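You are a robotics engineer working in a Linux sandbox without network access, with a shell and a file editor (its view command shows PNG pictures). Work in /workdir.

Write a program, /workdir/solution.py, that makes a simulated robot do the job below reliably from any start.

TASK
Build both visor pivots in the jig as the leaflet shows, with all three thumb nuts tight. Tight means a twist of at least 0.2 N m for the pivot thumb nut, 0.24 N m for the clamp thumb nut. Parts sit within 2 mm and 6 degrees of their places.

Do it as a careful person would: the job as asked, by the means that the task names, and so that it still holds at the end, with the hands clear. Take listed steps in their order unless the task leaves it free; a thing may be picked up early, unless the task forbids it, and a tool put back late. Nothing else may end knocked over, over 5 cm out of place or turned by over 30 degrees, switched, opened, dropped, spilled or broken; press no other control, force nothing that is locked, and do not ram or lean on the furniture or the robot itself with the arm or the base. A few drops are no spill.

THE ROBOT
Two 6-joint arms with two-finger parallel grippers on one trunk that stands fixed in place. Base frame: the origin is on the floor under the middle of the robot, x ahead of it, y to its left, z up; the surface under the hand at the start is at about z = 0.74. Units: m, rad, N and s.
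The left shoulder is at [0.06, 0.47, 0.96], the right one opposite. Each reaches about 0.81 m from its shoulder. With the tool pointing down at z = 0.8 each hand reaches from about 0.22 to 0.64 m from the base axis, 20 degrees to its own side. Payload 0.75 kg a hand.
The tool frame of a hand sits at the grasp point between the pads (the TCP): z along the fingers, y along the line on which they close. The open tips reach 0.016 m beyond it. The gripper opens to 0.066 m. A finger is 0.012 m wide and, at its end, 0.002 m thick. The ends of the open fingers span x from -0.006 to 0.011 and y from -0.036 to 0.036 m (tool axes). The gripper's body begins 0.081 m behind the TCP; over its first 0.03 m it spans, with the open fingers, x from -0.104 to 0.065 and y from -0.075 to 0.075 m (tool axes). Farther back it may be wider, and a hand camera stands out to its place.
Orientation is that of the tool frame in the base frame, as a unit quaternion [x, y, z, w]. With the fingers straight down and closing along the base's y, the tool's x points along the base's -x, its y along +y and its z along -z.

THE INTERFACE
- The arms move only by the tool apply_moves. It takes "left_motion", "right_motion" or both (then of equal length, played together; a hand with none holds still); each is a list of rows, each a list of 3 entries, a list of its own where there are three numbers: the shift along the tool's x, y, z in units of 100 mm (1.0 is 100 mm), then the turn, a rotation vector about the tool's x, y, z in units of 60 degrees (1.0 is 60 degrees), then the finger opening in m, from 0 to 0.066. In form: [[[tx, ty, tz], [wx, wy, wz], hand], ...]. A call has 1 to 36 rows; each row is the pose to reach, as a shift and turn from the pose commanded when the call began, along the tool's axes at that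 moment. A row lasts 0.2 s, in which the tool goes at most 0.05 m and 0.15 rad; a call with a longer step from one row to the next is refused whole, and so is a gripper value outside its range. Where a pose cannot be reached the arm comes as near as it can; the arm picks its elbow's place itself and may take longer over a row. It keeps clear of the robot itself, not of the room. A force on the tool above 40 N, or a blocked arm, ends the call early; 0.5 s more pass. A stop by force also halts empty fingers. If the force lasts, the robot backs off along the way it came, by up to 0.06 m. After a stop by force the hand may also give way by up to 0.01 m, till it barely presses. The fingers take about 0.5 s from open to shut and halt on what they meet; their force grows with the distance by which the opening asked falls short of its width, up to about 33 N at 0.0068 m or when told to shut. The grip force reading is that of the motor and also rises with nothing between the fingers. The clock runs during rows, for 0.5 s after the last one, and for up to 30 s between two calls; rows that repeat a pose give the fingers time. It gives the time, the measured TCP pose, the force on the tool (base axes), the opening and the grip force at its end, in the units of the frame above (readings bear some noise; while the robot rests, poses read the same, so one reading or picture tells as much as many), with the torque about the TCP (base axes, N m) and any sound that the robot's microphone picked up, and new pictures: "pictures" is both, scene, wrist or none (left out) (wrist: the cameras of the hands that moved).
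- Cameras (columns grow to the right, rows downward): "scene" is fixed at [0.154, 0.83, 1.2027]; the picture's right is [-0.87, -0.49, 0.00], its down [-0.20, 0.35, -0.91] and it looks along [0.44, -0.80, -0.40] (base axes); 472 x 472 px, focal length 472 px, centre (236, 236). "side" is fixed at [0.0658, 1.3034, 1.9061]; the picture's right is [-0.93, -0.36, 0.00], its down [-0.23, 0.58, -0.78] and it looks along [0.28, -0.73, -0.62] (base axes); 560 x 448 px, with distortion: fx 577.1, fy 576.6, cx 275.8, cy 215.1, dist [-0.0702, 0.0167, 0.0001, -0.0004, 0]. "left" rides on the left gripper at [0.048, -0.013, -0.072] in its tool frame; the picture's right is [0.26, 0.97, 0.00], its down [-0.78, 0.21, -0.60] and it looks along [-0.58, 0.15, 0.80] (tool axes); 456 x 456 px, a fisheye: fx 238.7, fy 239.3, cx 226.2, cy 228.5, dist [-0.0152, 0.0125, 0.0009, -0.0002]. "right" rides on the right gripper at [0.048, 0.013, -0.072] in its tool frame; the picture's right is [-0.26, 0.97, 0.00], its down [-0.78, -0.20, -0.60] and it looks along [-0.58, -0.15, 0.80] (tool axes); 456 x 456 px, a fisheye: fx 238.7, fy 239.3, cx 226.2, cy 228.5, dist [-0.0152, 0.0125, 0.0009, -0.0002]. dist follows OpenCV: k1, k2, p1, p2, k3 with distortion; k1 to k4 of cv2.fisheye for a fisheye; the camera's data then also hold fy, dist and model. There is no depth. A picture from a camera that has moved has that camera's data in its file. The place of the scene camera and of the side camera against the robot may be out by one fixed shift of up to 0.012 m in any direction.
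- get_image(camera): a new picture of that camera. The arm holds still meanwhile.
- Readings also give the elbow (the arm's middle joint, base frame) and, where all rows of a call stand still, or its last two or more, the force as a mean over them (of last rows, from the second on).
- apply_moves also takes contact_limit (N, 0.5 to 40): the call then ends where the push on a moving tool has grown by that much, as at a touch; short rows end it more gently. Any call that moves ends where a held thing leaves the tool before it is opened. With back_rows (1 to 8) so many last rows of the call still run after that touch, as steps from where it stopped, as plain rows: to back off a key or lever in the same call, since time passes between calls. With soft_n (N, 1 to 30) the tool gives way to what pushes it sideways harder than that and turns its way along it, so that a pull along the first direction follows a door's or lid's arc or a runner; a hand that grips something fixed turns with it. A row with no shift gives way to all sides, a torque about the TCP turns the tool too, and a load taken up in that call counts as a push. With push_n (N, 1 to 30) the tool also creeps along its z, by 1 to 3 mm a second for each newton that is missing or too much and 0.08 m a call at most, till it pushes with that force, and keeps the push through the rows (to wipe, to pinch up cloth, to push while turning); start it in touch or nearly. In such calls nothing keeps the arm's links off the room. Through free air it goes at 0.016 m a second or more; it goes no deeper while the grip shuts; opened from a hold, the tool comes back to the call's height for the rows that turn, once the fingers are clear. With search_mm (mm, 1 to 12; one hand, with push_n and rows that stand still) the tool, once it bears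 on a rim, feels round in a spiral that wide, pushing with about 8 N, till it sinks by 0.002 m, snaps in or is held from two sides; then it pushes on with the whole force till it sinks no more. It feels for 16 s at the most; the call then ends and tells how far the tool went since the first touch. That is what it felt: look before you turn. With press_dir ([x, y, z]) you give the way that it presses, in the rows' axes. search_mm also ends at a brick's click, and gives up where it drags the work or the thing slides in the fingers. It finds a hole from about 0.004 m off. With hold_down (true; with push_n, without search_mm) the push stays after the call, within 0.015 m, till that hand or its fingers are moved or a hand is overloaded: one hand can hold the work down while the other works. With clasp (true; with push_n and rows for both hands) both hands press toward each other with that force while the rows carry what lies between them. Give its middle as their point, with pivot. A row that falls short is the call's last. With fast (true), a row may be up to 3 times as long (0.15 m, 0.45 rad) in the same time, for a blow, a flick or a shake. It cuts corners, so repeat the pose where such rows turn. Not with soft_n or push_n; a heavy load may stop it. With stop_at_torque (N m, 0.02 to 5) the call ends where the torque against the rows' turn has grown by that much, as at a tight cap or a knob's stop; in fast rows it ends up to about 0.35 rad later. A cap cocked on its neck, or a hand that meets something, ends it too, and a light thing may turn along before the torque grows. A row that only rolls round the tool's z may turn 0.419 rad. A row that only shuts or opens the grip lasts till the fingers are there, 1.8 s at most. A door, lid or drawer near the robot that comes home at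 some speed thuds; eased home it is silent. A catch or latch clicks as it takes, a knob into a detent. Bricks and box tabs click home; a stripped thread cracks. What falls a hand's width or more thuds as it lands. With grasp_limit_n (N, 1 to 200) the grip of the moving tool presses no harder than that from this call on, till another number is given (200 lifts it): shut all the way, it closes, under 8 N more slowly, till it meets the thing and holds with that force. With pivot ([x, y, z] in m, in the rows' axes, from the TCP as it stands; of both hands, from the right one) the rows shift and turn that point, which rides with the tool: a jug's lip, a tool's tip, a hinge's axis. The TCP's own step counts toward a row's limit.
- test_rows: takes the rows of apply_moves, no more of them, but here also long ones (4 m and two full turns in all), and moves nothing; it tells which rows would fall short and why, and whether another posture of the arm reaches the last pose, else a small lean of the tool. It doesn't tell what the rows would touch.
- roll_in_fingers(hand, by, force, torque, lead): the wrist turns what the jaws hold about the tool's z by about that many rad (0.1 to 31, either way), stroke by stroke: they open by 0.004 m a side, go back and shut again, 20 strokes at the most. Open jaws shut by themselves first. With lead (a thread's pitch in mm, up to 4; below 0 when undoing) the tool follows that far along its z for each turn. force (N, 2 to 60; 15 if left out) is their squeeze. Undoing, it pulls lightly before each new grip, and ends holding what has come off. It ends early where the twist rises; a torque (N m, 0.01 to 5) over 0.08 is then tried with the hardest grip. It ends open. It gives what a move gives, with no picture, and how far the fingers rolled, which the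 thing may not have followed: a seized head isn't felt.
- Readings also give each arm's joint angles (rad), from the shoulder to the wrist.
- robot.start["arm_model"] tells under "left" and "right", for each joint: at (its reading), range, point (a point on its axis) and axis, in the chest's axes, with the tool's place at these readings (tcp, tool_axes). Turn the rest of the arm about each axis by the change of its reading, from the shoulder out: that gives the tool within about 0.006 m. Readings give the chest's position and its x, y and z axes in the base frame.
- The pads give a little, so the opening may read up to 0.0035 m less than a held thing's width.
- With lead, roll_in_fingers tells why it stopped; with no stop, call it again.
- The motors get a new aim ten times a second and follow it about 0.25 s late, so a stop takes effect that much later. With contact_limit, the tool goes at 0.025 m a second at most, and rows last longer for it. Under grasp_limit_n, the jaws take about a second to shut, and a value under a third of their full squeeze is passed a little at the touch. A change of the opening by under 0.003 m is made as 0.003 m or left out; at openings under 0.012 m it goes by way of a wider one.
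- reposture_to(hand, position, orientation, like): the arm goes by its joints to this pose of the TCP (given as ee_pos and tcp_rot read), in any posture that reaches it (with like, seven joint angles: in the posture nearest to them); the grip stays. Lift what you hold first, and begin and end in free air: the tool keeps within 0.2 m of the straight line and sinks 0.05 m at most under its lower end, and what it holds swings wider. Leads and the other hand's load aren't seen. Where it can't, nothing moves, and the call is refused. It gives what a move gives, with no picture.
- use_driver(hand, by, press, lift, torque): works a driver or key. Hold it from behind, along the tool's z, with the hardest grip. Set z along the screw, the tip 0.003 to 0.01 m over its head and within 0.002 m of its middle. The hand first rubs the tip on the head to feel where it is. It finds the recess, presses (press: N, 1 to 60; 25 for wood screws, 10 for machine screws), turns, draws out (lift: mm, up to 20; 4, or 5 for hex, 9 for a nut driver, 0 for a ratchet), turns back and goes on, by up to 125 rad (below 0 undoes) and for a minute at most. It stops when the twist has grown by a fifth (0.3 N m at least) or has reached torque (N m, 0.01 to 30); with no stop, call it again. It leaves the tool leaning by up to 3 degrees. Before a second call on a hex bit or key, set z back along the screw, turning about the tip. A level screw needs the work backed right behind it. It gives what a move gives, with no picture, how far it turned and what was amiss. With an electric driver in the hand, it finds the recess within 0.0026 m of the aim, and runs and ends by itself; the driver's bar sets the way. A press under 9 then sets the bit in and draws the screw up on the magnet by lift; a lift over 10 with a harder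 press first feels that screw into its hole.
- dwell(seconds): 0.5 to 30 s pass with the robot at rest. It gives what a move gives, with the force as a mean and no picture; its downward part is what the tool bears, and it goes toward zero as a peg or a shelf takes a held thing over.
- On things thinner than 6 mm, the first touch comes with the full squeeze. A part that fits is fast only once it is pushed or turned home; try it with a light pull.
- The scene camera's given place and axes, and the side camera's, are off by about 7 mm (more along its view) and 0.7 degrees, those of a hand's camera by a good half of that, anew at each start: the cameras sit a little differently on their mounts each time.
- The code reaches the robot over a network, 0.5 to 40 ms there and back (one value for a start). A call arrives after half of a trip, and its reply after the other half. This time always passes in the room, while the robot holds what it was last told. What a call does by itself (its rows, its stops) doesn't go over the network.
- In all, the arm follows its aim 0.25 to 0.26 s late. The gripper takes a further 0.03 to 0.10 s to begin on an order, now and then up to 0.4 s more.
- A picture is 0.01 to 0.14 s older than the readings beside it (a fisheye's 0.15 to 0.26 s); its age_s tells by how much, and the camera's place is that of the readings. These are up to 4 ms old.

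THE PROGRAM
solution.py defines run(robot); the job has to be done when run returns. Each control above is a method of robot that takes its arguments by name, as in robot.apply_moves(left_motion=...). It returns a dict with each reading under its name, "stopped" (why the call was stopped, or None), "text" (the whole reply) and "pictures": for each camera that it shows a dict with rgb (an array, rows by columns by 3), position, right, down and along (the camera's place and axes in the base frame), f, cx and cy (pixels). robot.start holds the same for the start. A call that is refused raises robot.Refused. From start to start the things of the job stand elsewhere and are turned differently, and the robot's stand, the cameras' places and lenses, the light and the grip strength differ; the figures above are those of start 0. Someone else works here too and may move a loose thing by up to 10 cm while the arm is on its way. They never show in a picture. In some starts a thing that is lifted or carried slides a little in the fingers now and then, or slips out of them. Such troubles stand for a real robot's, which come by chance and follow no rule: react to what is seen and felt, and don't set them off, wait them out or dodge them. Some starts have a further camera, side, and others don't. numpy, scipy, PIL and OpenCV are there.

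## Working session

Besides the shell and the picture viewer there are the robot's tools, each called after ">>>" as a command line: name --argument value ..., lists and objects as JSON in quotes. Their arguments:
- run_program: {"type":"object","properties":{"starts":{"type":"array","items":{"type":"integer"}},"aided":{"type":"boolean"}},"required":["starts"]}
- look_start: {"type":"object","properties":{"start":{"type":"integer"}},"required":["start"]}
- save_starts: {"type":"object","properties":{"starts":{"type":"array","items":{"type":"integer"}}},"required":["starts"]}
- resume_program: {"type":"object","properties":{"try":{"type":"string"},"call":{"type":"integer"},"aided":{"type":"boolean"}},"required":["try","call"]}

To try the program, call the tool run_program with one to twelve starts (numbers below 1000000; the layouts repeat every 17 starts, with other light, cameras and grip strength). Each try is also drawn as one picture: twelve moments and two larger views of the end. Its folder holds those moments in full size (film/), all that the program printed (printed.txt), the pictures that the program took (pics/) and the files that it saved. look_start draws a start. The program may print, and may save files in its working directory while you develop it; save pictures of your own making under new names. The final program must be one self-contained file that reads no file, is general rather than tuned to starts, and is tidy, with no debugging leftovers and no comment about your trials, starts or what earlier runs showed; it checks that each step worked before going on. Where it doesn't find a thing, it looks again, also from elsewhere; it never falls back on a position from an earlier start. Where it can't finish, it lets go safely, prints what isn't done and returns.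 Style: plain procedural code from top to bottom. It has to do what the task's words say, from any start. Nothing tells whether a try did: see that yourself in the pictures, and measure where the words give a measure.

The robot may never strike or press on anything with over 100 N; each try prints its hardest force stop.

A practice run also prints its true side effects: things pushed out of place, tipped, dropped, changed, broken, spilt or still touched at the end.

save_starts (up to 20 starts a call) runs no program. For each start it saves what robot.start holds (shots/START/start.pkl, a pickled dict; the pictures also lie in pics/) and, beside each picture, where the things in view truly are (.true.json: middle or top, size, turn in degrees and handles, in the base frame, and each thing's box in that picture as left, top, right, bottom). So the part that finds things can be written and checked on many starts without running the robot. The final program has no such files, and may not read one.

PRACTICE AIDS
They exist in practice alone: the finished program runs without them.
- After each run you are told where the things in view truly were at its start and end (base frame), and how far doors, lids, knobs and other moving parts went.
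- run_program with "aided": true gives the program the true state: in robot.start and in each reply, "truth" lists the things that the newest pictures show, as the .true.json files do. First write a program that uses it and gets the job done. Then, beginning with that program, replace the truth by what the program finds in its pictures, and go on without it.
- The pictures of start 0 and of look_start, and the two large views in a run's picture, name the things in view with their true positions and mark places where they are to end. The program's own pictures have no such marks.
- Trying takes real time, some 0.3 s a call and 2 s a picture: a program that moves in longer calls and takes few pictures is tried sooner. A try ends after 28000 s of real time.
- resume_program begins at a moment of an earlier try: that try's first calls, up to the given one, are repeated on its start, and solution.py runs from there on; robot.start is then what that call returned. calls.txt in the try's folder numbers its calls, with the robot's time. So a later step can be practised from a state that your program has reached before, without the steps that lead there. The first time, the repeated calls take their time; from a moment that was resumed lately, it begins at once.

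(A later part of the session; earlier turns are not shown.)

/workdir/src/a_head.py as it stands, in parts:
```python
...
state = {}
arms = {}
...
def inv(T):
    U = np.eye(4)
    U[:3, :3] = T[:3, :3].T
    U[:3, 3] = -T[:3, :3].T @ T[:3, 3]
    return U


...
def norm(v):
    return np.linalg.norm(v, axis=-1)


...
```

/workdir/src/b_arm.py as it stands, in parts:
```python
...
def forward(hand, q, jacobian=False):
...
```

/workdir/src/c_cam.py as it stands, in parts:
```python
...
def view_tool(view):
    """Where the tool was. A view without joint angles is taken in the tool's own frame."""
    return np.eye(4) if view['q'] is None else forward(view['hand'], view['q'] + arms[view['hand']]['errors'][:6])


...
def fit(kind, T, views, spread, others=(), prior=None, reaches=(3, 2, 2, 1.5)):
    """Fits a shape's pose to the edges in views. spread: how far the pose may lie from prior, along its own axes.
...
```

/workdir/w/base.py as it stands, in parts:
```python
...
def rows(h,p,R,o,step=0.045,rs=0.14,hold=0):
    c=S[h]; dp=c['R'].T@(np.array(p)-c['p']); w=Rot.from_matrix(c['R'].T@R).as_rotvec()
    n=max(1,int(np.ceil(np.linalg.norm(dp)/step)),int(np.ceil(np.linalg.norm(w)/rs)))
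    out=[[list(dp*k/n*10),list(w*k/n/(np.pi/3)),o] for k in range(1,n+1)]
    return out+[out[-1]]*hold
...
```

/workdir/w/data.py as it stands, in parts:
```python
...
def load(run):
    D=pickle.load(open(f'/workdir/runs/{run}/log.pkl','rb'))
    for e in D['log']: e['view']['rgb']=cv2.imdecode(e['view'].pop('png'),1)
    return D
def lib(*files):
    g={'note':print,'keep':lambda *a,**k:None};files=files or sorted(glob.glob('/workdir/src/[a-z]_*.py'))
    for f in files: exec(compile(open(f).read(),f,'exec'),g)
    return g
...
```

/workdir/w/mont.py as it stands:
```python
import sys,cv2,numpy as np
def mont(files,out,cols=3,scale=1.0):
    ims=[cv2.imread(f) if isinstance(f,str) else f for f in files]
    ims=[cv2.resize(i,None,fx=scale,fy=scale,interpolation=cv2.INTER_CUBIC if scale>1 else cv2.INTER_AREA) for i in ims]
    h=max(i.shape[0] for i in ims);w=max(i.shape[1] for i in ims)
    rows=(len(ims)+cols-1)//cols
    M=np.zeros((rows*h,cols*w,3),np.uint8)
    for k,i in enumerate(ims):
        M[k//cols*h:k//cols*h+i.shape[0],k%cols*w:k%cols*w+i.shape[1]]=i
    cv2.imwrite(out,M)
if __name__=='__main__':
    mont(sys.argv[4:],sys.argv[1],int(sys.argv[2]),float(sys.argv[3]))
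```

```bash
cd /workdir && export OMP_NUM_THREADS=1 OPENBLAS_NUM_THREADS=1 && cat runs/014_start1/dbg.txt | head; cat > w/t_stair.py <<'E'
import sys,time;sys.path.insert(0,'w')
from data import *
g=lib();G=type('G',(),g);g['note']=lambda *a:None
D=load(sys.argv[1]);G.arms.update(D['arms']);G.state.update(D['state'])
L=[e for e in D['log'] if e['tag'].startswith('stair')];J=L[0]['jig'];rows=[]
for e in L:
    v=e['view'];r=G.fit('jig',J,[v],[5,5,5,.02,.02,.05],reaches=(4,2,1.5,1.5));v.pop('grain');v.pop('sharp')
    Tt=J@G.inv(r['pose'])@G.view_tool(v)   # true tool
    rows.append(dict(tag=e['tag'],cmd=e['command'],q=v['q'],true=Tt,read=G.view_tool(v),force=e['force'],joints=e['joints'],pose=e['pose']))
pickle.dump(rows,open('/tmp/stair.pkl','wb'))
W,H=300,300;ims=[]
for j in range(5):
    R=[r for r in rows if r['tag']=='stair%d'%j]
    _,Jac=G.forward('left',R[0]['q'],True);d=Jac[:3,j]
    c=np.array([r['cmd'][j] for r in R])*1e3;q=np.array([r['q'][j] for r in R])*1e3
    t=np.array([(r['true'][:3,3]-R[0]['true'][:3,3])@d/(d@d) for r in R])*1e3
    rd=np.array([(r['read'][:3,3]-R[0]['read'][:3,3])@d/(d@d) for r in R])*1e3
    print('joint',j,'mm/mrad %.2f'%(np.linalg.norm(d)/1e3),d/1e3);print(' cmd ',c-c[0]);print(' q-c0',q-c[0]);print(' read',rd);print(' true',t)
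    print(' others',np.array([r['q']-R[0]['q'] for r in R]).std(0)*1e3)
E
python w/t_stair.py 014_start1
```

```text
[68 154s]    work [ 3.6 -3.5  2.9  0.1 -3.1  0.1] 0.66 0.68
joint 0 mm/mrad 0.56 [-0.5 -0.3 -0. ]
 cmd  [ 0.   1.2  2.4  3.6  4.8  6.   7.2  6.   4.8  3.6  2.4  1.2  0.  -1.2 -2.4 -3.6 -4.8 -6.  -7.2 -8.4 -9.6 -8.4 -7.2 -6.  -4.8 -3.6 -2.4 -1.2]
 q-c0 [-0.1 -0.1  0.5  0.6  1.9  3.3  3.6  4.   4.1  4.   3.7  3.6  3.5  0.6 -2.5 -3.7 -3.9 -4.9 -6.3 -9.5 -9.6 -9.6 -9.6 -9.5 -9.4 -8.1 -6.8 -6.5]
 read [ 0.  -0.   0.4  0.5  2.1  3.5  3.7  4.   4.1  4.   3.8  3.5  3.4  0.7 -2.4 -3.4 -3.6 -4.6 -6.  -9.1 -9.3 -9.3 -9.3 -9.2 -9.  -7.4 -5.9 -5.6]
 true [ 0.   0.2  0.4  0.8  2.   3.8  4.1  4.3  4.2  4.1  4.2  3.9  3.8  0.9 -1.7 -2.9 -3.4 -4.  -5.6 -8.3 -8.9 -9.3 -9.  -9.1 -8.6 -7.5 -6.  -5.6]
 others [5.2 2.7 2.4 0.6 2.1 3.1]
joint 1 mm/mrad 0.59 [-0.1  0.1 -0.6]
 cmd  [  0.   4.   8.  12.  16.  20.  24.  28.  32.  28.  24.  20.  16.  12.   8.   4.   0.  -4.  -8. -12. -16. -20. -24. -28. -32. -36. -40. -36. -32. -28. -24. -20. -16. -12.  -8.  -4.]
 q-c0 [10.9 14.2 14.6 18.4 23.6 28.5 28.8 33.4 35.4 35.3 37.6 37.6 37.8 38.  37.8 37.7 36.9 36.7 36.7 35.8 35.5 30.6 30.1 23.7 20.1 16.  11.4 10.6 10.5 10.2  9.6  9.8  9.3  9.4  9.8 10.1]
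 read [ 0.   4.7  5.   8.9 14.  18.8 19.2 23.3 25.7 26.1 26.  26.1 26.2 27.3 27.2 26.3 27.  26.3 25.8 25.1 21.  17.6 17.5 11.4  7.7  4.3 -0.2 -0.4 -0.3 -0.5 -0.6 -0.9 -0.9 -0.9  1.   1.1]
 true [ 0.   5.   5.3  9.4 14.2 19.1 19.5 23.5 25.9 26.6 26.6 26.9 26.9 27.  27.7 26.5 27.7 27.1 26.3 25.9 21.8 19.1 18.  12.1  8.6  4.7  0.7  0.1  0.  -0.4 -0.2 -0.7 -0.5 -0.7  1.5  0.9]
 others [ 1.1 11.5  2.4  1.3  3.3  1.8]
joint 2 mm/mrad 0.42 [-0.2  0.3 -0.3]
 cmd  [  0.   2.   4.   6.   8.  10.  12.  14.  12.  10.   8.   6.   4.   2.   0.  -2.  -4.  -6.  -8. -10. -12. -14. -16. -18. -16. -14. -12. -10.  -8.  -6.  -4.  -2.]
 q-c0 [ 5.4  7.4 11.2 11.4 10.8 10.6 11.5 13.7 15.8 13.9  9.   8.1  0.2  0.1  0.2 -0.  -0.1 -0.1 -1.6 -3.  -7.3 -7.6 -8.1 -7.6 -8.3 -8.2 -7.3 -7.3 -5.9 -3.  -2.1 -2. ]
 read [ 0.   1.6  4.7  8.3  7.9  7.8  8.7 10.8 11.8 11.8  8.5  8.4  2.6  1.   1.3  1.9  0.7  0.7 -0.6 -2.3 -4.7 -5.  -8.6 -8.7 -8.8 -8.4 -5.7 -5.3 -4.3 -3.1 -2.1 -1.2]
 true [ 0.   2.   5.  11.6  9.7  8.   8.5 11.6 12.6 12.4  9.5  8.3  2.7  1.1  1.8  2.   1.   1.2 -0.1 -2.1 -4.3 -4.6 -5.6 -7.7 -5.7 -7.6 -4.6 -4.8 -3.6 -2.2 -1.3 -0.9]
 others [0.3 1.5 7.8 1.1 3.9 4.4]
joint 3 mm/mrad 0.19 [-0.2 -0.1 -0. ]
 cmd  [  0.   2.   4.   6.   8.  10.   8.   6.   4.   2.   0.  -2.  -4.  -6.  -8. -10. -12. -14. -12. -10.  -8.  -6.  -4.  -2.]
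 q-c0 [-1.  -1.3 -1.2 -1.2 11.2  9.7 10.9  8.3  8.3  8.3  8.2 -3.  -3.  -3.  -7.4 -7.9 -9.2 -9.3 -9.3 -9.3 -9.2 -7.8 -7.8 -7.7]
 read [ 0.   1.6  1.7  1.7 13.1 12.8 13.5 11.1 10.9 10.9 10.7 -2.5 -2.3 -2.6 -6.6 -7.  -8.9 -9.1 -9.4 -9.1 -8.4 -5.8 -6.1 -5.7]
 true [ 0.   0.6  0.3  0.7 10.2 10.4 11.5 10.1  9.8 10.1 10.2 -2.8 -3.1 -2.8 -6.2 -6.7 -9.2 -8.6 -9.7 -9.4 -9.  -6.4 -6.8 -7.1]
 others [0.3 0.6 2.  7.4 3.2 1.7]
joint 4 mm/mrad 0.20 [-0.1  0.2 -0. ]
 cmd  [  0.   2.   4.   6.   8.  10.   8.   6.   4.   2.   0.  -2.  -4.  -6.  -8. -10. -12. -14. -12. -10.  -8.  -6.  -4.  -2.]
 q-c0 [  0.9   0.8   5.8   5.8   5.8   5.7   5.7   6.5   6.5   6.3   5.8   6.8  -2.9  -3.   -3.5  -3.6  -4.8  -9.8 -12.3 -10.1 -10.2  -5.7  -5.7  -5.8]
 read [  0.    0.1   4.7   4.7   4.5   4.9   5.3   6.3   6.3   6.6   5.7   5.6  -5.2  -5.1  -4.3  -4.1  -4.2 -12.3 -14.8 -10.3 -10.3  -6.   -6.   -6. ]
 true [  0.    0.1   3.5   4.9   4.    4.9   5.6   7.    6.2   5.8   4.7   3.8  -5.1  -5.   -4.4  -4.7  -4.8 -11.1 -13.9 -10.4  -9.8  -6.3  -5.4  -5.5]
 others [0.3 0.6 0.6 1.9 6.4 0.6]
```

```bash
cd /workdir && python - <<'E'
import pickle,numpy as np
np.set_printoptions(suppress=True,precision=1,linewidth=220,formatter={'float':lambda x:'%6.1f'%x})
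R=pickle.load(open('/tmp/stair.pkl','rb'));c0=R[0]['cmd'];print(c0*1e3)
for r in R[:28]+R[64:144]:print((r['cmd']-c0)*1e3,(r['q']-r['cmd'])*1e3,(r['q']-c0)*1e3,(r['read'][:3,3]-R[0]['read'][:3,3]),np.array(r['force']))
E
```

```text
[ 990.3  902.6  998.1  -24.3 1193.3  -11.0]
[   0.0    0.0    0.0    0.0    0.0    0.0] [  -0.1    4.4    9.8    0.4   -4.4    4.3] [  -0.1    4.4    9.8    0.4   -4.4    4.3] [   0.0    0.0    0.0] [   2.1   -2.3    2.8]
[   1.2    0.0    0.0    0.0    0.0    0.0] [  -1.3    4.6   10.2    0.4   -4.5    4.3] [  -0.1    4.6   10.2    0.4   -4.5    4.3] [  -0.1    0.1   -0.3] [   1.5   -2.6    3.3]
[   2.4    0.0    0.0    0.0    0.0    0.0] [  -1.9    8.0   10.6   -0.1   -3.4    0.1] [   0.5    8.0   10.6   -0.1   -3.4    0.1] [  -0.7    0.7   -2.2] [  -5.8    9.7    1.8]
[   3.6    0.0    0.0    0.0    0.0    0.0] [  -3.0    8.2   10.4   -0.1   -3.6    0.1] [   0.6    8.2   10.4   -0.1   -3.6    0.1] [  -0.8    0.6   -2.3] [  -6.0    9.7    1.6]
[   4.8    0.0    0.0    0.0    0.0    0.0] [  -2.9    8.7    9.6    0.5   -2.3   -0.2] [   1.9    8.7    9.6    0.5   -2.3   -0.2] [  -1.5    0.2   -2.3] [  -4.1    7.2    1.5]
[   6.0    0.0    0.0    0.0    0.0    0.0] [  -2.7    9.1    9.1    0.7   -1.4    0.5] [   3.3    9.1    9.1    0.7   -1.4    0.5] [  -2.3   -0.1   -2.4] [  -3.3    8.2    2.1]
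[   7.2    0.0    0.0    0.0    0.0    0.0] [  -3.6    9.6    8.5    0.6   -1.3    0.2] [   3.6    9.6    8.5    0.6   -1.3    0.2] [  -2.3   -0.3   -2.5] [  -3.6    6.9    0.9]
[   6.0    0.0    0.0    0.0    0.0    0.0] [  -2.0    9.5    8.6    0.4   -1.2    0.4] [   4.0    9.5    8.6    0.4   -1.2    0.4] [  -2.5   -0.4   -2.5] [  -4.6    8.8    1.6]
[   4.8    0.0    0.0    0.0    0.0    0.0] [  -0.7   10.4    6.8    0.4    0.3    0.4] [   4.1   10.4    6.8    0.4    0.3    0.4] [  -2.5   -0.5   -2.5] [  -4.9    7.2   -0.3]
[   3.6    0.0    0.0    0.0    0.0    0.0] [   0.4   10.5    6.7    0.4    0.2    0.4] [   4.0   10.5    6.7    0.4    0.2    0.4] [  -2.4   -0.4   -2.5] [  -5.2    9.7    0.4]
[   2.4    0.0    0.0    0.0    0.0    0.0] [   1.3   10.6    6.5    0.6    0.1    0.2] [   3.7   10.6    6.5    0.6    0.1    0.2] [  -2.3   -0.4   -2.5] [  -6.0    8.9    1.4]
[   1.2    0.0    0.0    0.0    0.0    0.0] [   2.4   11.6    6.1    0.1    0.2   -0.8] [   3.6   11.6    6.1    0.1    0.2   -0.8] [  -2.2   -0.3   -3.0] [  -7.9   10.9    1.3]
[   0.0    0.0    0.0    0.0    0.0    0.0] [   3.5   11.9    5.5    0.1    0.5   -0.8] [   3.5   11.9    5.5    0.1    0.5   -0.8] [  -2.1   -0.3   -3.0] [  -6.4    9.2    1.0]
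[  -1.2    0.0    0.0    0.0    0.0    0.0] [   1.8   11.3    5.9    0.5    1.0   -2.9] [   0.6   11.3    5.9    0.5    1.0   -2.9] [  -0.9    0.6   -2.8] [  -0.1    0.3    0.9]
[  -2.4    0.0    0.0    0.0    0.0    0.0] [  -0.1   11.8    5.8    0.5    0.6   -2.7] [  -2.5   11.8    5.8    0.5    0.6   -2.7] [   0.6    1.6   -3.0] [  -0.6    0.3    0.7]
[  -3.6    0.0    0.0    0.0    0.0    0.0] [  -0.1   11.9    5.8    0.9    0.5   -2.0] [  -3.7   11.9    5.8    0.9    0.5   -2.0] [   1.0    1.9   -3.1] [  -3.8    6.0    2.1]
[  -4.8    0.0    0.0    0.0    0.0    0.0] [   0.9   12.0    5.7    0.9    0.5   -2.1] [  -3.9   12.0    5.7    0.9    0.5   -2.1] [   1.1    1.9   -3.1] [  -4.5    6.1    1.1]
[  -6.0    0.0    0.0    0.0    0.0    0.0] [   1.1   12.3    5.7    0.9    0.3   -2.6] [  -4.9   12.3    5.7    0.9    0.3   -2.6] [   1.6    2.3   -3.2] [  -4.2    6.6    0.4]
[  -7.2    0.0    0.0    0.0    0.0    0.0] [   0.9   12.4    5.5    0.9    1.1   -3.3] [  -6.3   12.4    5.5    0.9    1.1   -3.3] [   2.2    2.8   -3.3] [  -5.5    6.1    0.4]
[  -8.4    0.0    0.0    0.0    0.0    0.0] [  -1.1   13.4    4.5    0.9    1.3   -6.4] [  -9.5   13.4    4.5    0.9    1.3   -6.4] [   3.7    3.7   -3.5] [  -6.1    9.6    0.6]
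[  -9.6    0.0    0.0    0.0    0.0    0.0] [   0.0   13.4    4.4    0.8    1.3   -6.4] [  -9.6   13.4    4.4    0.8    1.3   -6.4] [   3.8    3.8   -3.5] [  -4.9    7.8    1.1]
[  -8.4    0.0    0.0    0.0    0.0    0.0] [  -1.2   13.7    3.6    0.8    2.2   -6.4] [  -9.6   13.7    3.6    0.8    2.2   -6.4] [   3.8    3.8   -3.4] [  -3.3    3.8    1.4]
[  -7.2    0.0    0.0    0.0    0.0    0.0] [  -2.4   13.8    3.6    0.8    2.1   -6.4] [  -9.6   13.8    3.6    0.8    2.1   -6.4] [   3.8    3.8   -3.5] [  -3.1    3.3    0.7]
[  -6.0    0.0    0.0    0.0    0.0    0.0] [  -3.5   13.9    3.7    0.8    2.1   -6.4] [  -9.5   13.9    3.7    0.8    2.1   -6.4] [   3.7    3.8   -3.6] [  -1.2    2.4    0.9]
[  -4.8    0.0    0.0    0.0    0.0    0.0] [  -4.6   14.0    3.8    0.9    2.0   -6.3] [  -9.4   14.0    3.8    0.9    2.0   -6.3] [   3.6    3.8   -3.7] [  -0.4    1.3    1.4]
[  -3.6    0.0    0.0    0.0    0.0    0.0] [  -4.5   14.6    3.1    2.2    2.4   -5.9] [  -8.1   14.6    3.1    2.2    2.4   -5.9] [   2.9    3.2   -3.8] [   1.0   -1.7    2.0]
[  -2.4    0.0    0.0    0.0    0.0    0.0] [  -4.4   14.3    3.4    2.5    2.7   -4.8] [  -6.8   14.3    3.4    2.5    2.7   -4.8] [   2.1    2.8   -3.7] [  -4.1    6.8    1.7]
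[  -1.2    0.0    0.0    0.0    0.0    0.0] [  -5.3   14.3    3.4    2.4    2.7   -4.6] [  -6.5   14.3    3.4    2.4    2.7   -4.6] [   2.0    2.7   -3.7] [  -4.7    6.5    0.5]
[  -1.2    0.0    2.0    0.0    0.0    0.0] [   0.7   14.3    5.4   -2.1   -3.1    6.1] [  -0.5   14.3    7.4   -2.1   -3.1    6.1] [  -0.1    1.3   -4.8] [   2.7   -4.2    1.4]
[  -1.2    0.0    4.0    0.0    0.0    0.0] [   0.4   14.2    5.4   -1.8   -3.8    5.9] [  -0.8   14.2    9.4   -1.8   -3.8    5.9] [  -0.2    1.8   -5.4] [   2.5   -4.3    1.3]
[  -1.2    0.0    6.0    0.0    0.0    0.0] [   0.6   14.6    7.2   -1.7   -7.5    6.0] [  -0.6   14.6   13.2   -1.7   -7.5    6.0] [  -0.6    2.1   -6.7] [   3.6   -4.5    2.3]
[  -1.2    0.0    8.0    0.0    0.0    0.0] [   0.4   14.6    5.4   -1.7    2.8    5.8] [  -0.8   14.6   13.4   -1.7    2.8    5.8] [  -1.7    3.9   -6.7] [  -6.9   11.0    0.8]
[  -1.2    0.0   10.0    0.0    0.0    0.0] [   0.4   14.6    2.8   -1.6    3.3    5.8] [  -0.8   14.6   12.8   -1.6    3.3    5.8] [  -1.7    3.8   -6.5] [  -6.7   10.3    0.8]
[  -1.2    0.0   12.0    0.0    0.0    0.0] [   0.4   14.7    0.6   -1.7    3.2    5.8] [  -0.8   14.7   12.6   -1.7    3.2    5.8] [  -1.6    3.8   -6.5] [  -6.9    9.4    1.8]
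[  -1.2    0.0   14.0    0.0    0.0    0.0] [   0.4   15.4   -0.5   -1.7    1.0    5.8] [  -0.8   15.4   13.5   -1.7    1.0    5.8] [  -1.6    3.8   -7.1] [   2.2   -3.6    0.7]
[  -1.2    0.0   16.0    0.0    0.0    0.0] [   0.3   16.0   -0.3   -1.3   -1.3    5.7] [  -0.9   16.0   15.7   -1.3   -1.3    5.7] [  -1.8    4.0   -8.1] [   2.9   -3.8    0.5]
[  -1.2    0.0   14.0    0.0    0.0    0.0] [   0.1   15.5    3.8   -1.3   -3.0    5.7] [  -1.1   15.5   17.8   -1.3   -3.0    5.7] [  -1.8    4.2   -8.4] [  -2.2    3.9    0.2]
[  -1.2    0.0   12.0    0.0    0.0    0.0] [   0.3   16.1    3.9   -2.1    0.3    5.9] [  -0.9   16.1   15.9   -2.1    0.3    5.9] [  -1.9    4.4   -8.2] [  -5.3    9.0    1.2]
[  -1.2    0.0   10.0    0.0    0.0    0.0] [   0.4   15.9    1.0   -2.0    5.5    5.9] [  -0.8   15.9   11.0   -2.0    5.5    5.9] [  -1.7    4.0   -6.7] [  -7.1   11.1    1.5]
[  -1.2    0.0    8.0    0.0    0.0    0.0] [   0.4   16.5    2.1   -2.0    5.4    5.9] [  -0.8   16.5   10.1   -2.0    5.4    5.9] [  -1.6    3.8   -6.8] [  -5.3    7.8    0.6]
[  -1.2    0.0    6.0    0.0    0.0    0.0] [   0.5   16.9   -3.8   -1.6   10.3    5.8] [  -0.7   16.9    2.2   -1.6   10.3    5.8] [  -0.9    2.6   -4.8] [  -6.7   11.5    1.0]
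[  -1.2    0.0    4.0    0.0    0.0    0.0] [   0.3   17.4   -1.9    0.5    4.1   -2.7] [  -0.9   17.4    2.1    0.5    4.1   -2.7] [  -0.5    1.5   -5.1] [   3.0   -5.0    0.9]
[  -1.2    0.0    2.0    0.0    0.0    0.0] [   0.1   17.5    0.2    0.9    4.1   -2.9] [  -1.1   17.5    2.2    0.9    4.1   -2.9] [  -0.5    1.6   -5.2] [  -0.8   -1.1    1.4]
[  -1.2    0.0    0.0    0.0    0.0    0.0] [   0.0   17.7    2.0    1.3    5.8   -3.0] [  -1.2   17.7    2.0    1.3    5.8   -3.0] [  -0.7    1.8   -5.2] [  -6.3    8.6    1.0]
[  -1.2    0.0   -2.0    0.0    0.0    0.0] [  -0.1   17.8    3.9   -1.1    2.5   -2.7] [  -1.3   17.8    1.9   -1.1    2.5   -2.7] [   0.1    1.6   -5.2] [   0.9   -2.2    1.4]
[  -1.2    0.0   -4.0    0.0    0.0    0.0] [  -0.1   17.8    5.9   -1.1    2.5   -2.7] [  -1.3   17.8    1.9   -1.1    2.5   -2.7] [   0.1    1.6   -5.2] [  -1.8    3.0   -0.2]
[  -1.2    0.0   -6.0    0.0    0.0    0.0] [   0.1   17.8    6.4   -2.0    2.7   -3.7] [  -1.1   17.8    0.4   -2.0    2.7   -3.7] [   0.4    1.2   -4.8] [  -5.9    9.6    0.9]
[  -1.2    0.0   -8.0    0.0    0.0    0.0] [   0.6   17.2    7.0   -1.8    4.0   -3.5] [  -0.6   17.2   -1.0   -1.8    4.0   -3.5] [   0.3    0.8   -4.1] [  -6.3   10.3    0.4]
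[  -1.2    0.0  -10.0    0.0    0.0    0.0] [  -0.1   17.8    4.7   -0.2    7.2   -4.2] [  -1.3   17.8   -5.3   -0.2    7.2   -4.2] [   0.7    0.4   -3.2] [  -5.7    7.2    1.0]
[  -1.2    0.0  -12.0    0.0    0.0    0.0] [  -0.1   17.8    6.4    0.2    7.2   -3.0] [  -1.3   17.8   -5.6    0.2    7.2   -3.0] [   0.7    0.3   -3.1] [  -5.1    7.4   -0.5]
[  -1.2    0.0  -14.0    0.0    0.0    0.0] [   0.1   18.0    7.9   -0.2   -2.2   -2.7] [  -1.1   18.0   -6.1   -0.2   -2.2   -2.7] [   1.7   -1.4   -3.1] [   3.0   -3.5    0.4]
[  -1.2    0.0  -16.0    0.0    0.0    0.0] [   0.1   17.5   10.4   -0.2   -2.4   -2.7] [  -1.1   17.5   -5.6   -0.2   -2.4   -2.7] [   1.7   -1.3   -3.0] [  -4.9    8.2   -0.5]
[  -1.2    0.0  -14.0    0.0    0.0    0.0] [   0.2   17.9    7.7   -0.2   -2.2   -2.7] [  -1.0   17.9   -6.3   -0.2   -2.2   -2.7] [   1.7   -1.4   -3.0] [   2.9   -3.3    0.2]
[  -1.2    0.0  -12.0    0.0    0.0    0.0] [   0.3   18.2    5.8   -0.1   -2.3   -2.6] [  -0.9   18.2   -6.2   -0.1   -2.3   -2.6] [   1.7   -1.4   -3.2] [   1.5   -3.7    0.9]
[  -1.2    0.0  -10.0    0.0    0.0    0.0] [   0.1   18.3    4.7    0.3    2.7   -2.8] [  -1.1   18.3   -5.3    0.3    2.7   -2.8] [   1.0   -0.4   -3.5] [  -5.2    7.3    0.6]
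[  -1.2    0.0   -8.0    0.0    0.0    0.0] [  -0.2   18.5    2.7    0.6    3.2   -3.0] [  -1.4   18.5   -5.3    0.6    3.2   -3.0] [   1.0   -0.2   -3.6] [   2.6   -5.7    1.2]
[  -1.2    0.0   -6.0    0.0    0.0    0.0] [  -0.2   18.4    2.1    0.6    2.4   -3.0] [  -1.4   18.4   -3.9    0.6    2.4   -3.0] [   0.8    0.0   -3.9] [   3.0   -6.1    1.1]
[  -1.2    0.0   -4.0    0.0    0.0    0.0] [   0.1   18.5    3.0    0.3   -2.7   -2.8] [  -1.1   18.5   -1.0    0.3   -2.7   -2.8] [   0.9   -0.1   -4.8] [   3.7   -5.3   -0.3]
[  -1.2    0.0   -2.0    0.0    0.0    0.0] [  -0.1   18.4    1.9    1.1   -2.4   -3.0] [  -1.3   18.4   -0.1    1.1   -2.4   -3.0] [   0.6    0.1   -5.0] [   0.7   -1.6    0.6]
[  -1.2    0.0    0.0    0.0    0.0    0.0] [  -0.6   19.3   -0.0    1.3   -2.9   -3.3] [  -1.8   19.3   -0.0    1.3   -2.9   -3.3] [   0.7    0.3   -5.5] [   2.6   -4.8    0.6]
[  -1.2    0.0    0.0    2.0    0.0    0.0] [  -0.5   19.5    0.3   -1.0   -2.1   -3.2] [  -1.7   19.5    0.3    1.0   -2.1   -3.2] [   0.6    0.5   -5.8] [   2.7   -4.1    0.9]
[  -1.2    0.0    0.0    4.0    0.0    0.0] [   0.0   19.1    4.2   -3.3   -2.3   -2.9] [  -1.2   19.1    4.2    0.7   -2.3   -2.9] [  -0.2    1.3   -6.6] [   3.0   -5.6    0.4]
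[  -1.2    0.0    0.0    6.0    0.0    0.0] [   0.1   18.7    5.5   -5.2   -2.8   -2.9] [  -1.1   18.7    5.5    0.8   -2.8   -2.9] [  -0.3    1.4   -6.7] [  -1.8    3.3    0.6]
[  -1.2    0.0    0.0    8.0    0.0    0.0] [   0.1   19.2    4.4   -7.2   -2.3   -2.9] [  -1.1   19.2    4.4    0.8   -2.3   -2.9] [  -0.3    1.3   -6.7] [  -2.1    2.7    0.2]
[  -1.2    0.0    0.0   10.0    0.0    0.0] [  -0.4   18.7    5.5    3.2   -3.0   -3.0] [  -1.6   18.7    5.5   13.2   -3.0   -3.0] [  -2.1    0.2   -6.8] [   1.3   -0.6    0.2]
[  -1.2    0.0    0.0   12.0    0.0    0.0] [   0.0   19.1    2.3   -0.3    4.2   -1.6] [  -1.2   19.1    2.3   11.7    4.2   -1.6] [  -2.3    0.7   -6.0] [   2.8   -3.5    0.9]
[  -1.2    0.0    0.0   10.0    0.0    0.0] [  -0.2   19.2    2.4    2.9    4.4   -1.9] [  -1.4   19.2    2.4   12.9    4.4   -1.9] [  -2.5    0.7   -6.1] [  -4.7    6.5    0.0]
[  -1.2    0.0    0.0    8.0    0.0    0.0] [  -0.0   19.2    2.1    2.3    2.8   -1.4] [  -1.2   19.2    2.1   10.3    2.8   -1.4] [  -1.9    0.6   -6.1] [   3.1   -3.2    0.3]
[  -1.2    0.0    0.0    6.0    0.0    0.0] [  -0.1   19.5    2.3    4.3    2.7   -1.4] [  -1.3   19.5    2.3   10.3    2.7   -1.4] [  -1.9    0.7   -6.3] [   1.4   -1.5    0.7]
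[  -1.2    0.0    0.0    4.0    0.0    0.0] [  -0.1   18.9    3.4    6.3    2.1   -1.4] [  -1.3   18.9    3.4   10.3    2.1   -1.4] [  -2.0    0.8   -6.3] [  -0.4   -0.3    0.9]
[  -1.2    0.0    0.0    2.0    0.0    0.0] [  -0.2   19.0    3.5    8.2    2.0   -1.5] [  -1.4   19.0    3.5   10.2    2.0   -1.5] [  -1.9    0.9   -6.4] [  -0.8   -1.0    0.6]
[  -1.2    0.0    0.0   -0.0    0.0    0.0] [  -0.8   19.2    3.6   -1.0   -1.2    1.3] [  -2.0   19.2    3.6   -1.0   -1.2    1.3] [   0.4    1.7   -6.5] [   2.5   -5.0   -0.1]
[  -1.2    0.0    0.0   -2.0    0.0    0.0] [  -0.7   19.4    3.8    1.0   -1.2    1.3] [  -1.9   19.4    3.8   -1.0   -1.2    1.3] [   0.3    1.8   -6.7] [   3.2   -4.0    1.1]
[  -1.2    0.0    0.0   -4.0    0.0    0.0] [  -0.8   19.3    4.5    3.0   -2.3    1.3] [  -2.0   19.3    4.5   -1.0   -2.3    1.3] [   0.4    1.8   -6.8] [   0.6   -0.9    1.8]
[  -1.2    0.0    0.0   -6.0    0.0    0.0] [  -0.6   19.7   -0.0    0.6    6.1    0.7] [  -1.8   19.7   -0.0   -5.4    6.1    0.7] [   0.8    2.6   -5.8] [  -2.8    4.2    1.1]
[  -1.2    0.0    0.0   -8.0    0.0    0.0] [  -0.6   19.8   -0.6    2.1    6.6    0.8] [  -1.8   19.8   -0.6   -5.9    6.6    0.8] [   0.9    2.5   -5.6] [  -1.8    4.8    1.0]
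[  -1.2    0.0    0.0  -10.0    0.0    0.0] [  -0.7   20.3   -0.7    2.8    5.6    1.0] [  -1.9   20.3   -0.7   -7.2    5.6    1.0] [   1.2    2.6   -5.9] [   1.3   -3.5    0.5]
[  -1.2    0.0    0.0  -12.0    0.0    0.0] [  -0.8   20.4   -0.6    4.7    5.6    0.9] [  -2.0   20.4   -0.6   -7.3    5.6    0.9] [   1.2    2.7   -6.0] [   1.3   -2.8    1.2]
[  -1.2    0.0    0.0  -10.0    0.0    0.0] [  -0.9   20.4   -0.4    2.7    5.6    0.9] [  -2.1   20.4   -0.4   -7.3    5.6    0.9] [   1.2    2.8   -6.1] [   1.5   -2.5    0.9]
[  -1.2    0.0    0.0   -8.0    0.0    0.0] [  -0.8   20.5    0.0    0.7    4.4    0.9] [  -2.0   20.5    0.0   -7.3    4.4    0.9] [   1.3    2.6   -6.2] [   2.2   -3.9    0.5]
[  -1.2    0.0    0.0   -6.0    0.0    0.0] [  -0.6   20.4    0.5   -1.2    4.5    1.0] [  -1.8   20.4    0.5   -7.2    4.5    1.0] [   1.1    2.7   -6.3] [   1.6   -3.8    1.7]
[  -1.2    0.0    0.0   -4.0    0.0    0.0] [  -0.3   20.0    1.6   -1.8    3.6    1.0] [  -1.5   20.0    1.6   -5.8    3.6    1.0] [   0.6    2.5   -6.4] [   1.3   -1.5    1.7]
[  -1.2    0.0    0.0   -2.0    0.0    0.0] [  -0.3   20.1    1.7   -3.8    3.5    0.9] [  -1.5   20.1    1.7   -5.8    3.5    0.9] [   0.7    2.6   -6.5] [   1.0   -2.6    1.3]
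[  -1.2    0.0    0.0   -0.0    0.0    0.0] [  -0.2   20.1    2.1   -5.7    3.0    1.0] [  -1.4   20.1    2.1   -5.7    3.0    1.0] [   0.6    2.5   -6.6] [   0.9   -2.4    1.2]
[  -1.2    0.0    0.0   -0.0    2.0    0.0] [  -0.2   20.3    2.1   -5.7    0.9    1.0] [  -1.4   20.3    2.1   -5.7    2.9    1.0] [   0.6    2.5   -6.7] [   1.2   -1.9    0.6]
[  -1.2    0.0    0.0   -0.0    4.0    0.0] [  -0.4   20.4    2.2   -5.8   -1.2    0.9] [  -1.6   20.4    2.2   -5.8    2.8    0.9] [   0.7    2.6   -6.8] [   2.3   -3.0    1.0]
[  -1.2    0.0    0.0   -0.0    6.0    0.0] [  -0.7   20.5    1.9   -3.6    1.8    0.3] [  -1.9   20.5    1.9   -3.6    7.8    0.3] [  -0.1    3.2   -6.7] [  -4.0    5.7   -0.2]
[  -1.2    0.0    0.0   -0.0    8.0    0.0] [  -0.7   20.5    1.9   -3.6   -0.2    0.3] [  -1.9   20.5    1.9   -3.6    7.8    0.3] [  -0.1    3.2   -6.7] [  -2.7    4.2    1.3]
[  -1.2    0.0    0.0   -0.0   10.0    0.0] [  -0.6   20.4    1.8   -3.6   -2.2    0.4] [  -1.8   20.4    1.8   -3.6    7.8    0.4] [  -0.1    3.2   -6.6] [  -3.0    4.5    0.5]
[  -1.2    0.0    0.0   -0.0   12.0    0.0] [  -0.6   20.6    2.0   -3.5   -4.3    0.4] [  -1.8   20.6    2.0   -3.5    7.7    0.4] [  -0.1    3.2   -6.8] [   3.3   -4.3    0.6]
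[  -1.2    0.0    0.0   -0.0   10.0    0.0] [  -0.6   20.6    2.2   -3.5   -2.3    0.4] [  -1.8   20.6    2.2   -3.5    7.7    0.4] [  -0.2    3.3   -6.9] [   2.2   -3.6   -0.3]
[  -1.2    0.0    0.0   -0.0    8.0    0.0] [  -0.5   20.9    2.2   -3.9    0.5    0.5] [  -1.7   20.9    2.2   -3.9    8.5    0.5] [  -0.3    3.5   -7.0] [  -1.3    3.1    0.2]
[  -1.2    0.0    0.0   -0.0    6.0    0.0] [  -0.5   20.9    2.2   -3.9    2.5    0.5] [  -1.7   20.9    2.2   -3.9    8.5    0.5] [  -0.3    3.5   -7.0] [  -1.5    1.8    0.8]
[  -1.2    0.0    0.0   -0.0    4.0    0.0] [  -0.6   20.8    2.6   -1.6    4.3    1.4] [  -1.8   20.8    2.6   -1.6    8.3    1.4] [  -0.6    3.3   -7.1] [  -3.3    4.5    1.0]
[  -1.2    0.0    0.0   -0.0    2.0    0.0] [  -0.8   20.7    2.4   -1.1    5.8    1.2] [  -2.0   20.7    2.4   -1.1    7.8    1.2] [  -0.5    3.2   -7.0] [  -3.9    7.5    0.4]
[  -1.2    0.0    0.0   -0.0    0.0    0.0] [  -0.8   20.8    1.6   -1.1    8.8    1.2] [  -2.0   20.8    1.6   -1.1    8.8    1.2] [  -0.5    3.2   -6.8] [  -6.6    7.3    0.2]
[  -1.2    0.0    0.0   -0.0   -2.0    0.0] [  -0.6   21.0    0.8   -1.4    1.1    1.4] [  -1.8   21.0    0.8   -1.4   -0.9    1.4] [   0.7    1.4   -6.7] [   3.9   -4.5    0.4]
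[  -1.2    0.0    0.0   -0.0   -4.0    0.0] [  -0.6   21.2    0.8   -1.4    3.0    1.4] [  -1.8   21.2    0.8   -1.4   -1.0    1.4] [   0.7    1.4   -6.8] [   3.1   -3.6    0.1]
[  -1.2    0.0    0.0   -0.0   -6.0    0.0] [  -0.6   21.3    1.6   -1.3    4.5    1.4] [  -1.8   21.3    1.6   -1.3   -1.5    1.4] [   0.5    1.5   -7.1] [   3.3   -4.0    1.0]
[  -1.2    0.0    0.0   -0.0   -8.0    0.0] [  -0.2   21.4    1.7   -1.6    6.4    1.7] [  -1.4   21.4    1.7   -1.6   -1.6    1.7] [   0.4    1.4   -7.2] [   3.5   -3.1    0.5]
[  -1.2    0.0    0.0   -0.0  -10.0    0.0] [  -0.2   20.8    2.8   -1.5    7.2    1.7] [  -1.4   20.8    2.8   -1.5   -2.8    1.7] [   0.4    1.4   -7.2] [  -3.6    6.6    0.1]
[  -1.2    0.0    0.0   -0.0  -12.0    0.0] [   0.4   21.9    0.2    1.7    4.2    1.4] [  -0.8   21.9    0.2    1.7   -7.8    1.4] [   0.5   -0.5   -7.1] [   1.6   -2.7    1.4]
[  -1.2    0.0    0.0   -0.0  -10.0    0.0] [  -0.0   22.1    0.1    2.3   -0.3    1.1] [  -1.2   22.1    0.1    2.3  -10.3    1.1] [   0.9   -0.8   -7.1] [   2.9   -5.2    1.0]
[  -1.2    0.0    0.0   -0.0   -8.0    0.0] [  -0.8   21.9    1.6   -1.5   -0.1    1.4] [  -2.0   21.9    1.6   -1.5   -8.1    1.4] [   1.3    0.6   -7.5] [  -2.7    3.8    0.0]
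[  -1.2    0.0    0.0   -0.0   -6.0    0.0] [  -0.4   22.1    1.6   -1.9   -2.2    2.1] [  -1.6   22.1    1.6   -1.9   -8.2    2.1] [   1.2    0.5   -7.5] [   1.8   -3.4    0.3]
[  -1.2    0.0    0.0   -0.0   -4.0    0.0] [  -0.1   21.7    1.7   -1.7    0.3    2.3] [  -1.3   21.7    1.7   -1.7   -3.7    2.3] [   0.6    1.1   -7.4] [  -3.3    4.8    0.0]
[  -1.2    0.0    0.0   -0.0   -2.0    0.0] [  -0.1   21.7    1.7   -1.7   -1.7    2.3] [  -1.3   21.7    1.7   -1.7   -3.7    2.3] [   0.6    1.1   -7.4] [  -2.4    5.5   -0.4]
[  -1.2    0.0    0.0   -0.0    0.0    0.0] [  -0.3   21.9    1.7   -1.5   -3.8    2.1] [  -1.5   21.9    1.7   -1.5   -3.8    2.1] [   0.6    1.1   -7.5] [   2.6   -2.8   -0.2]
```

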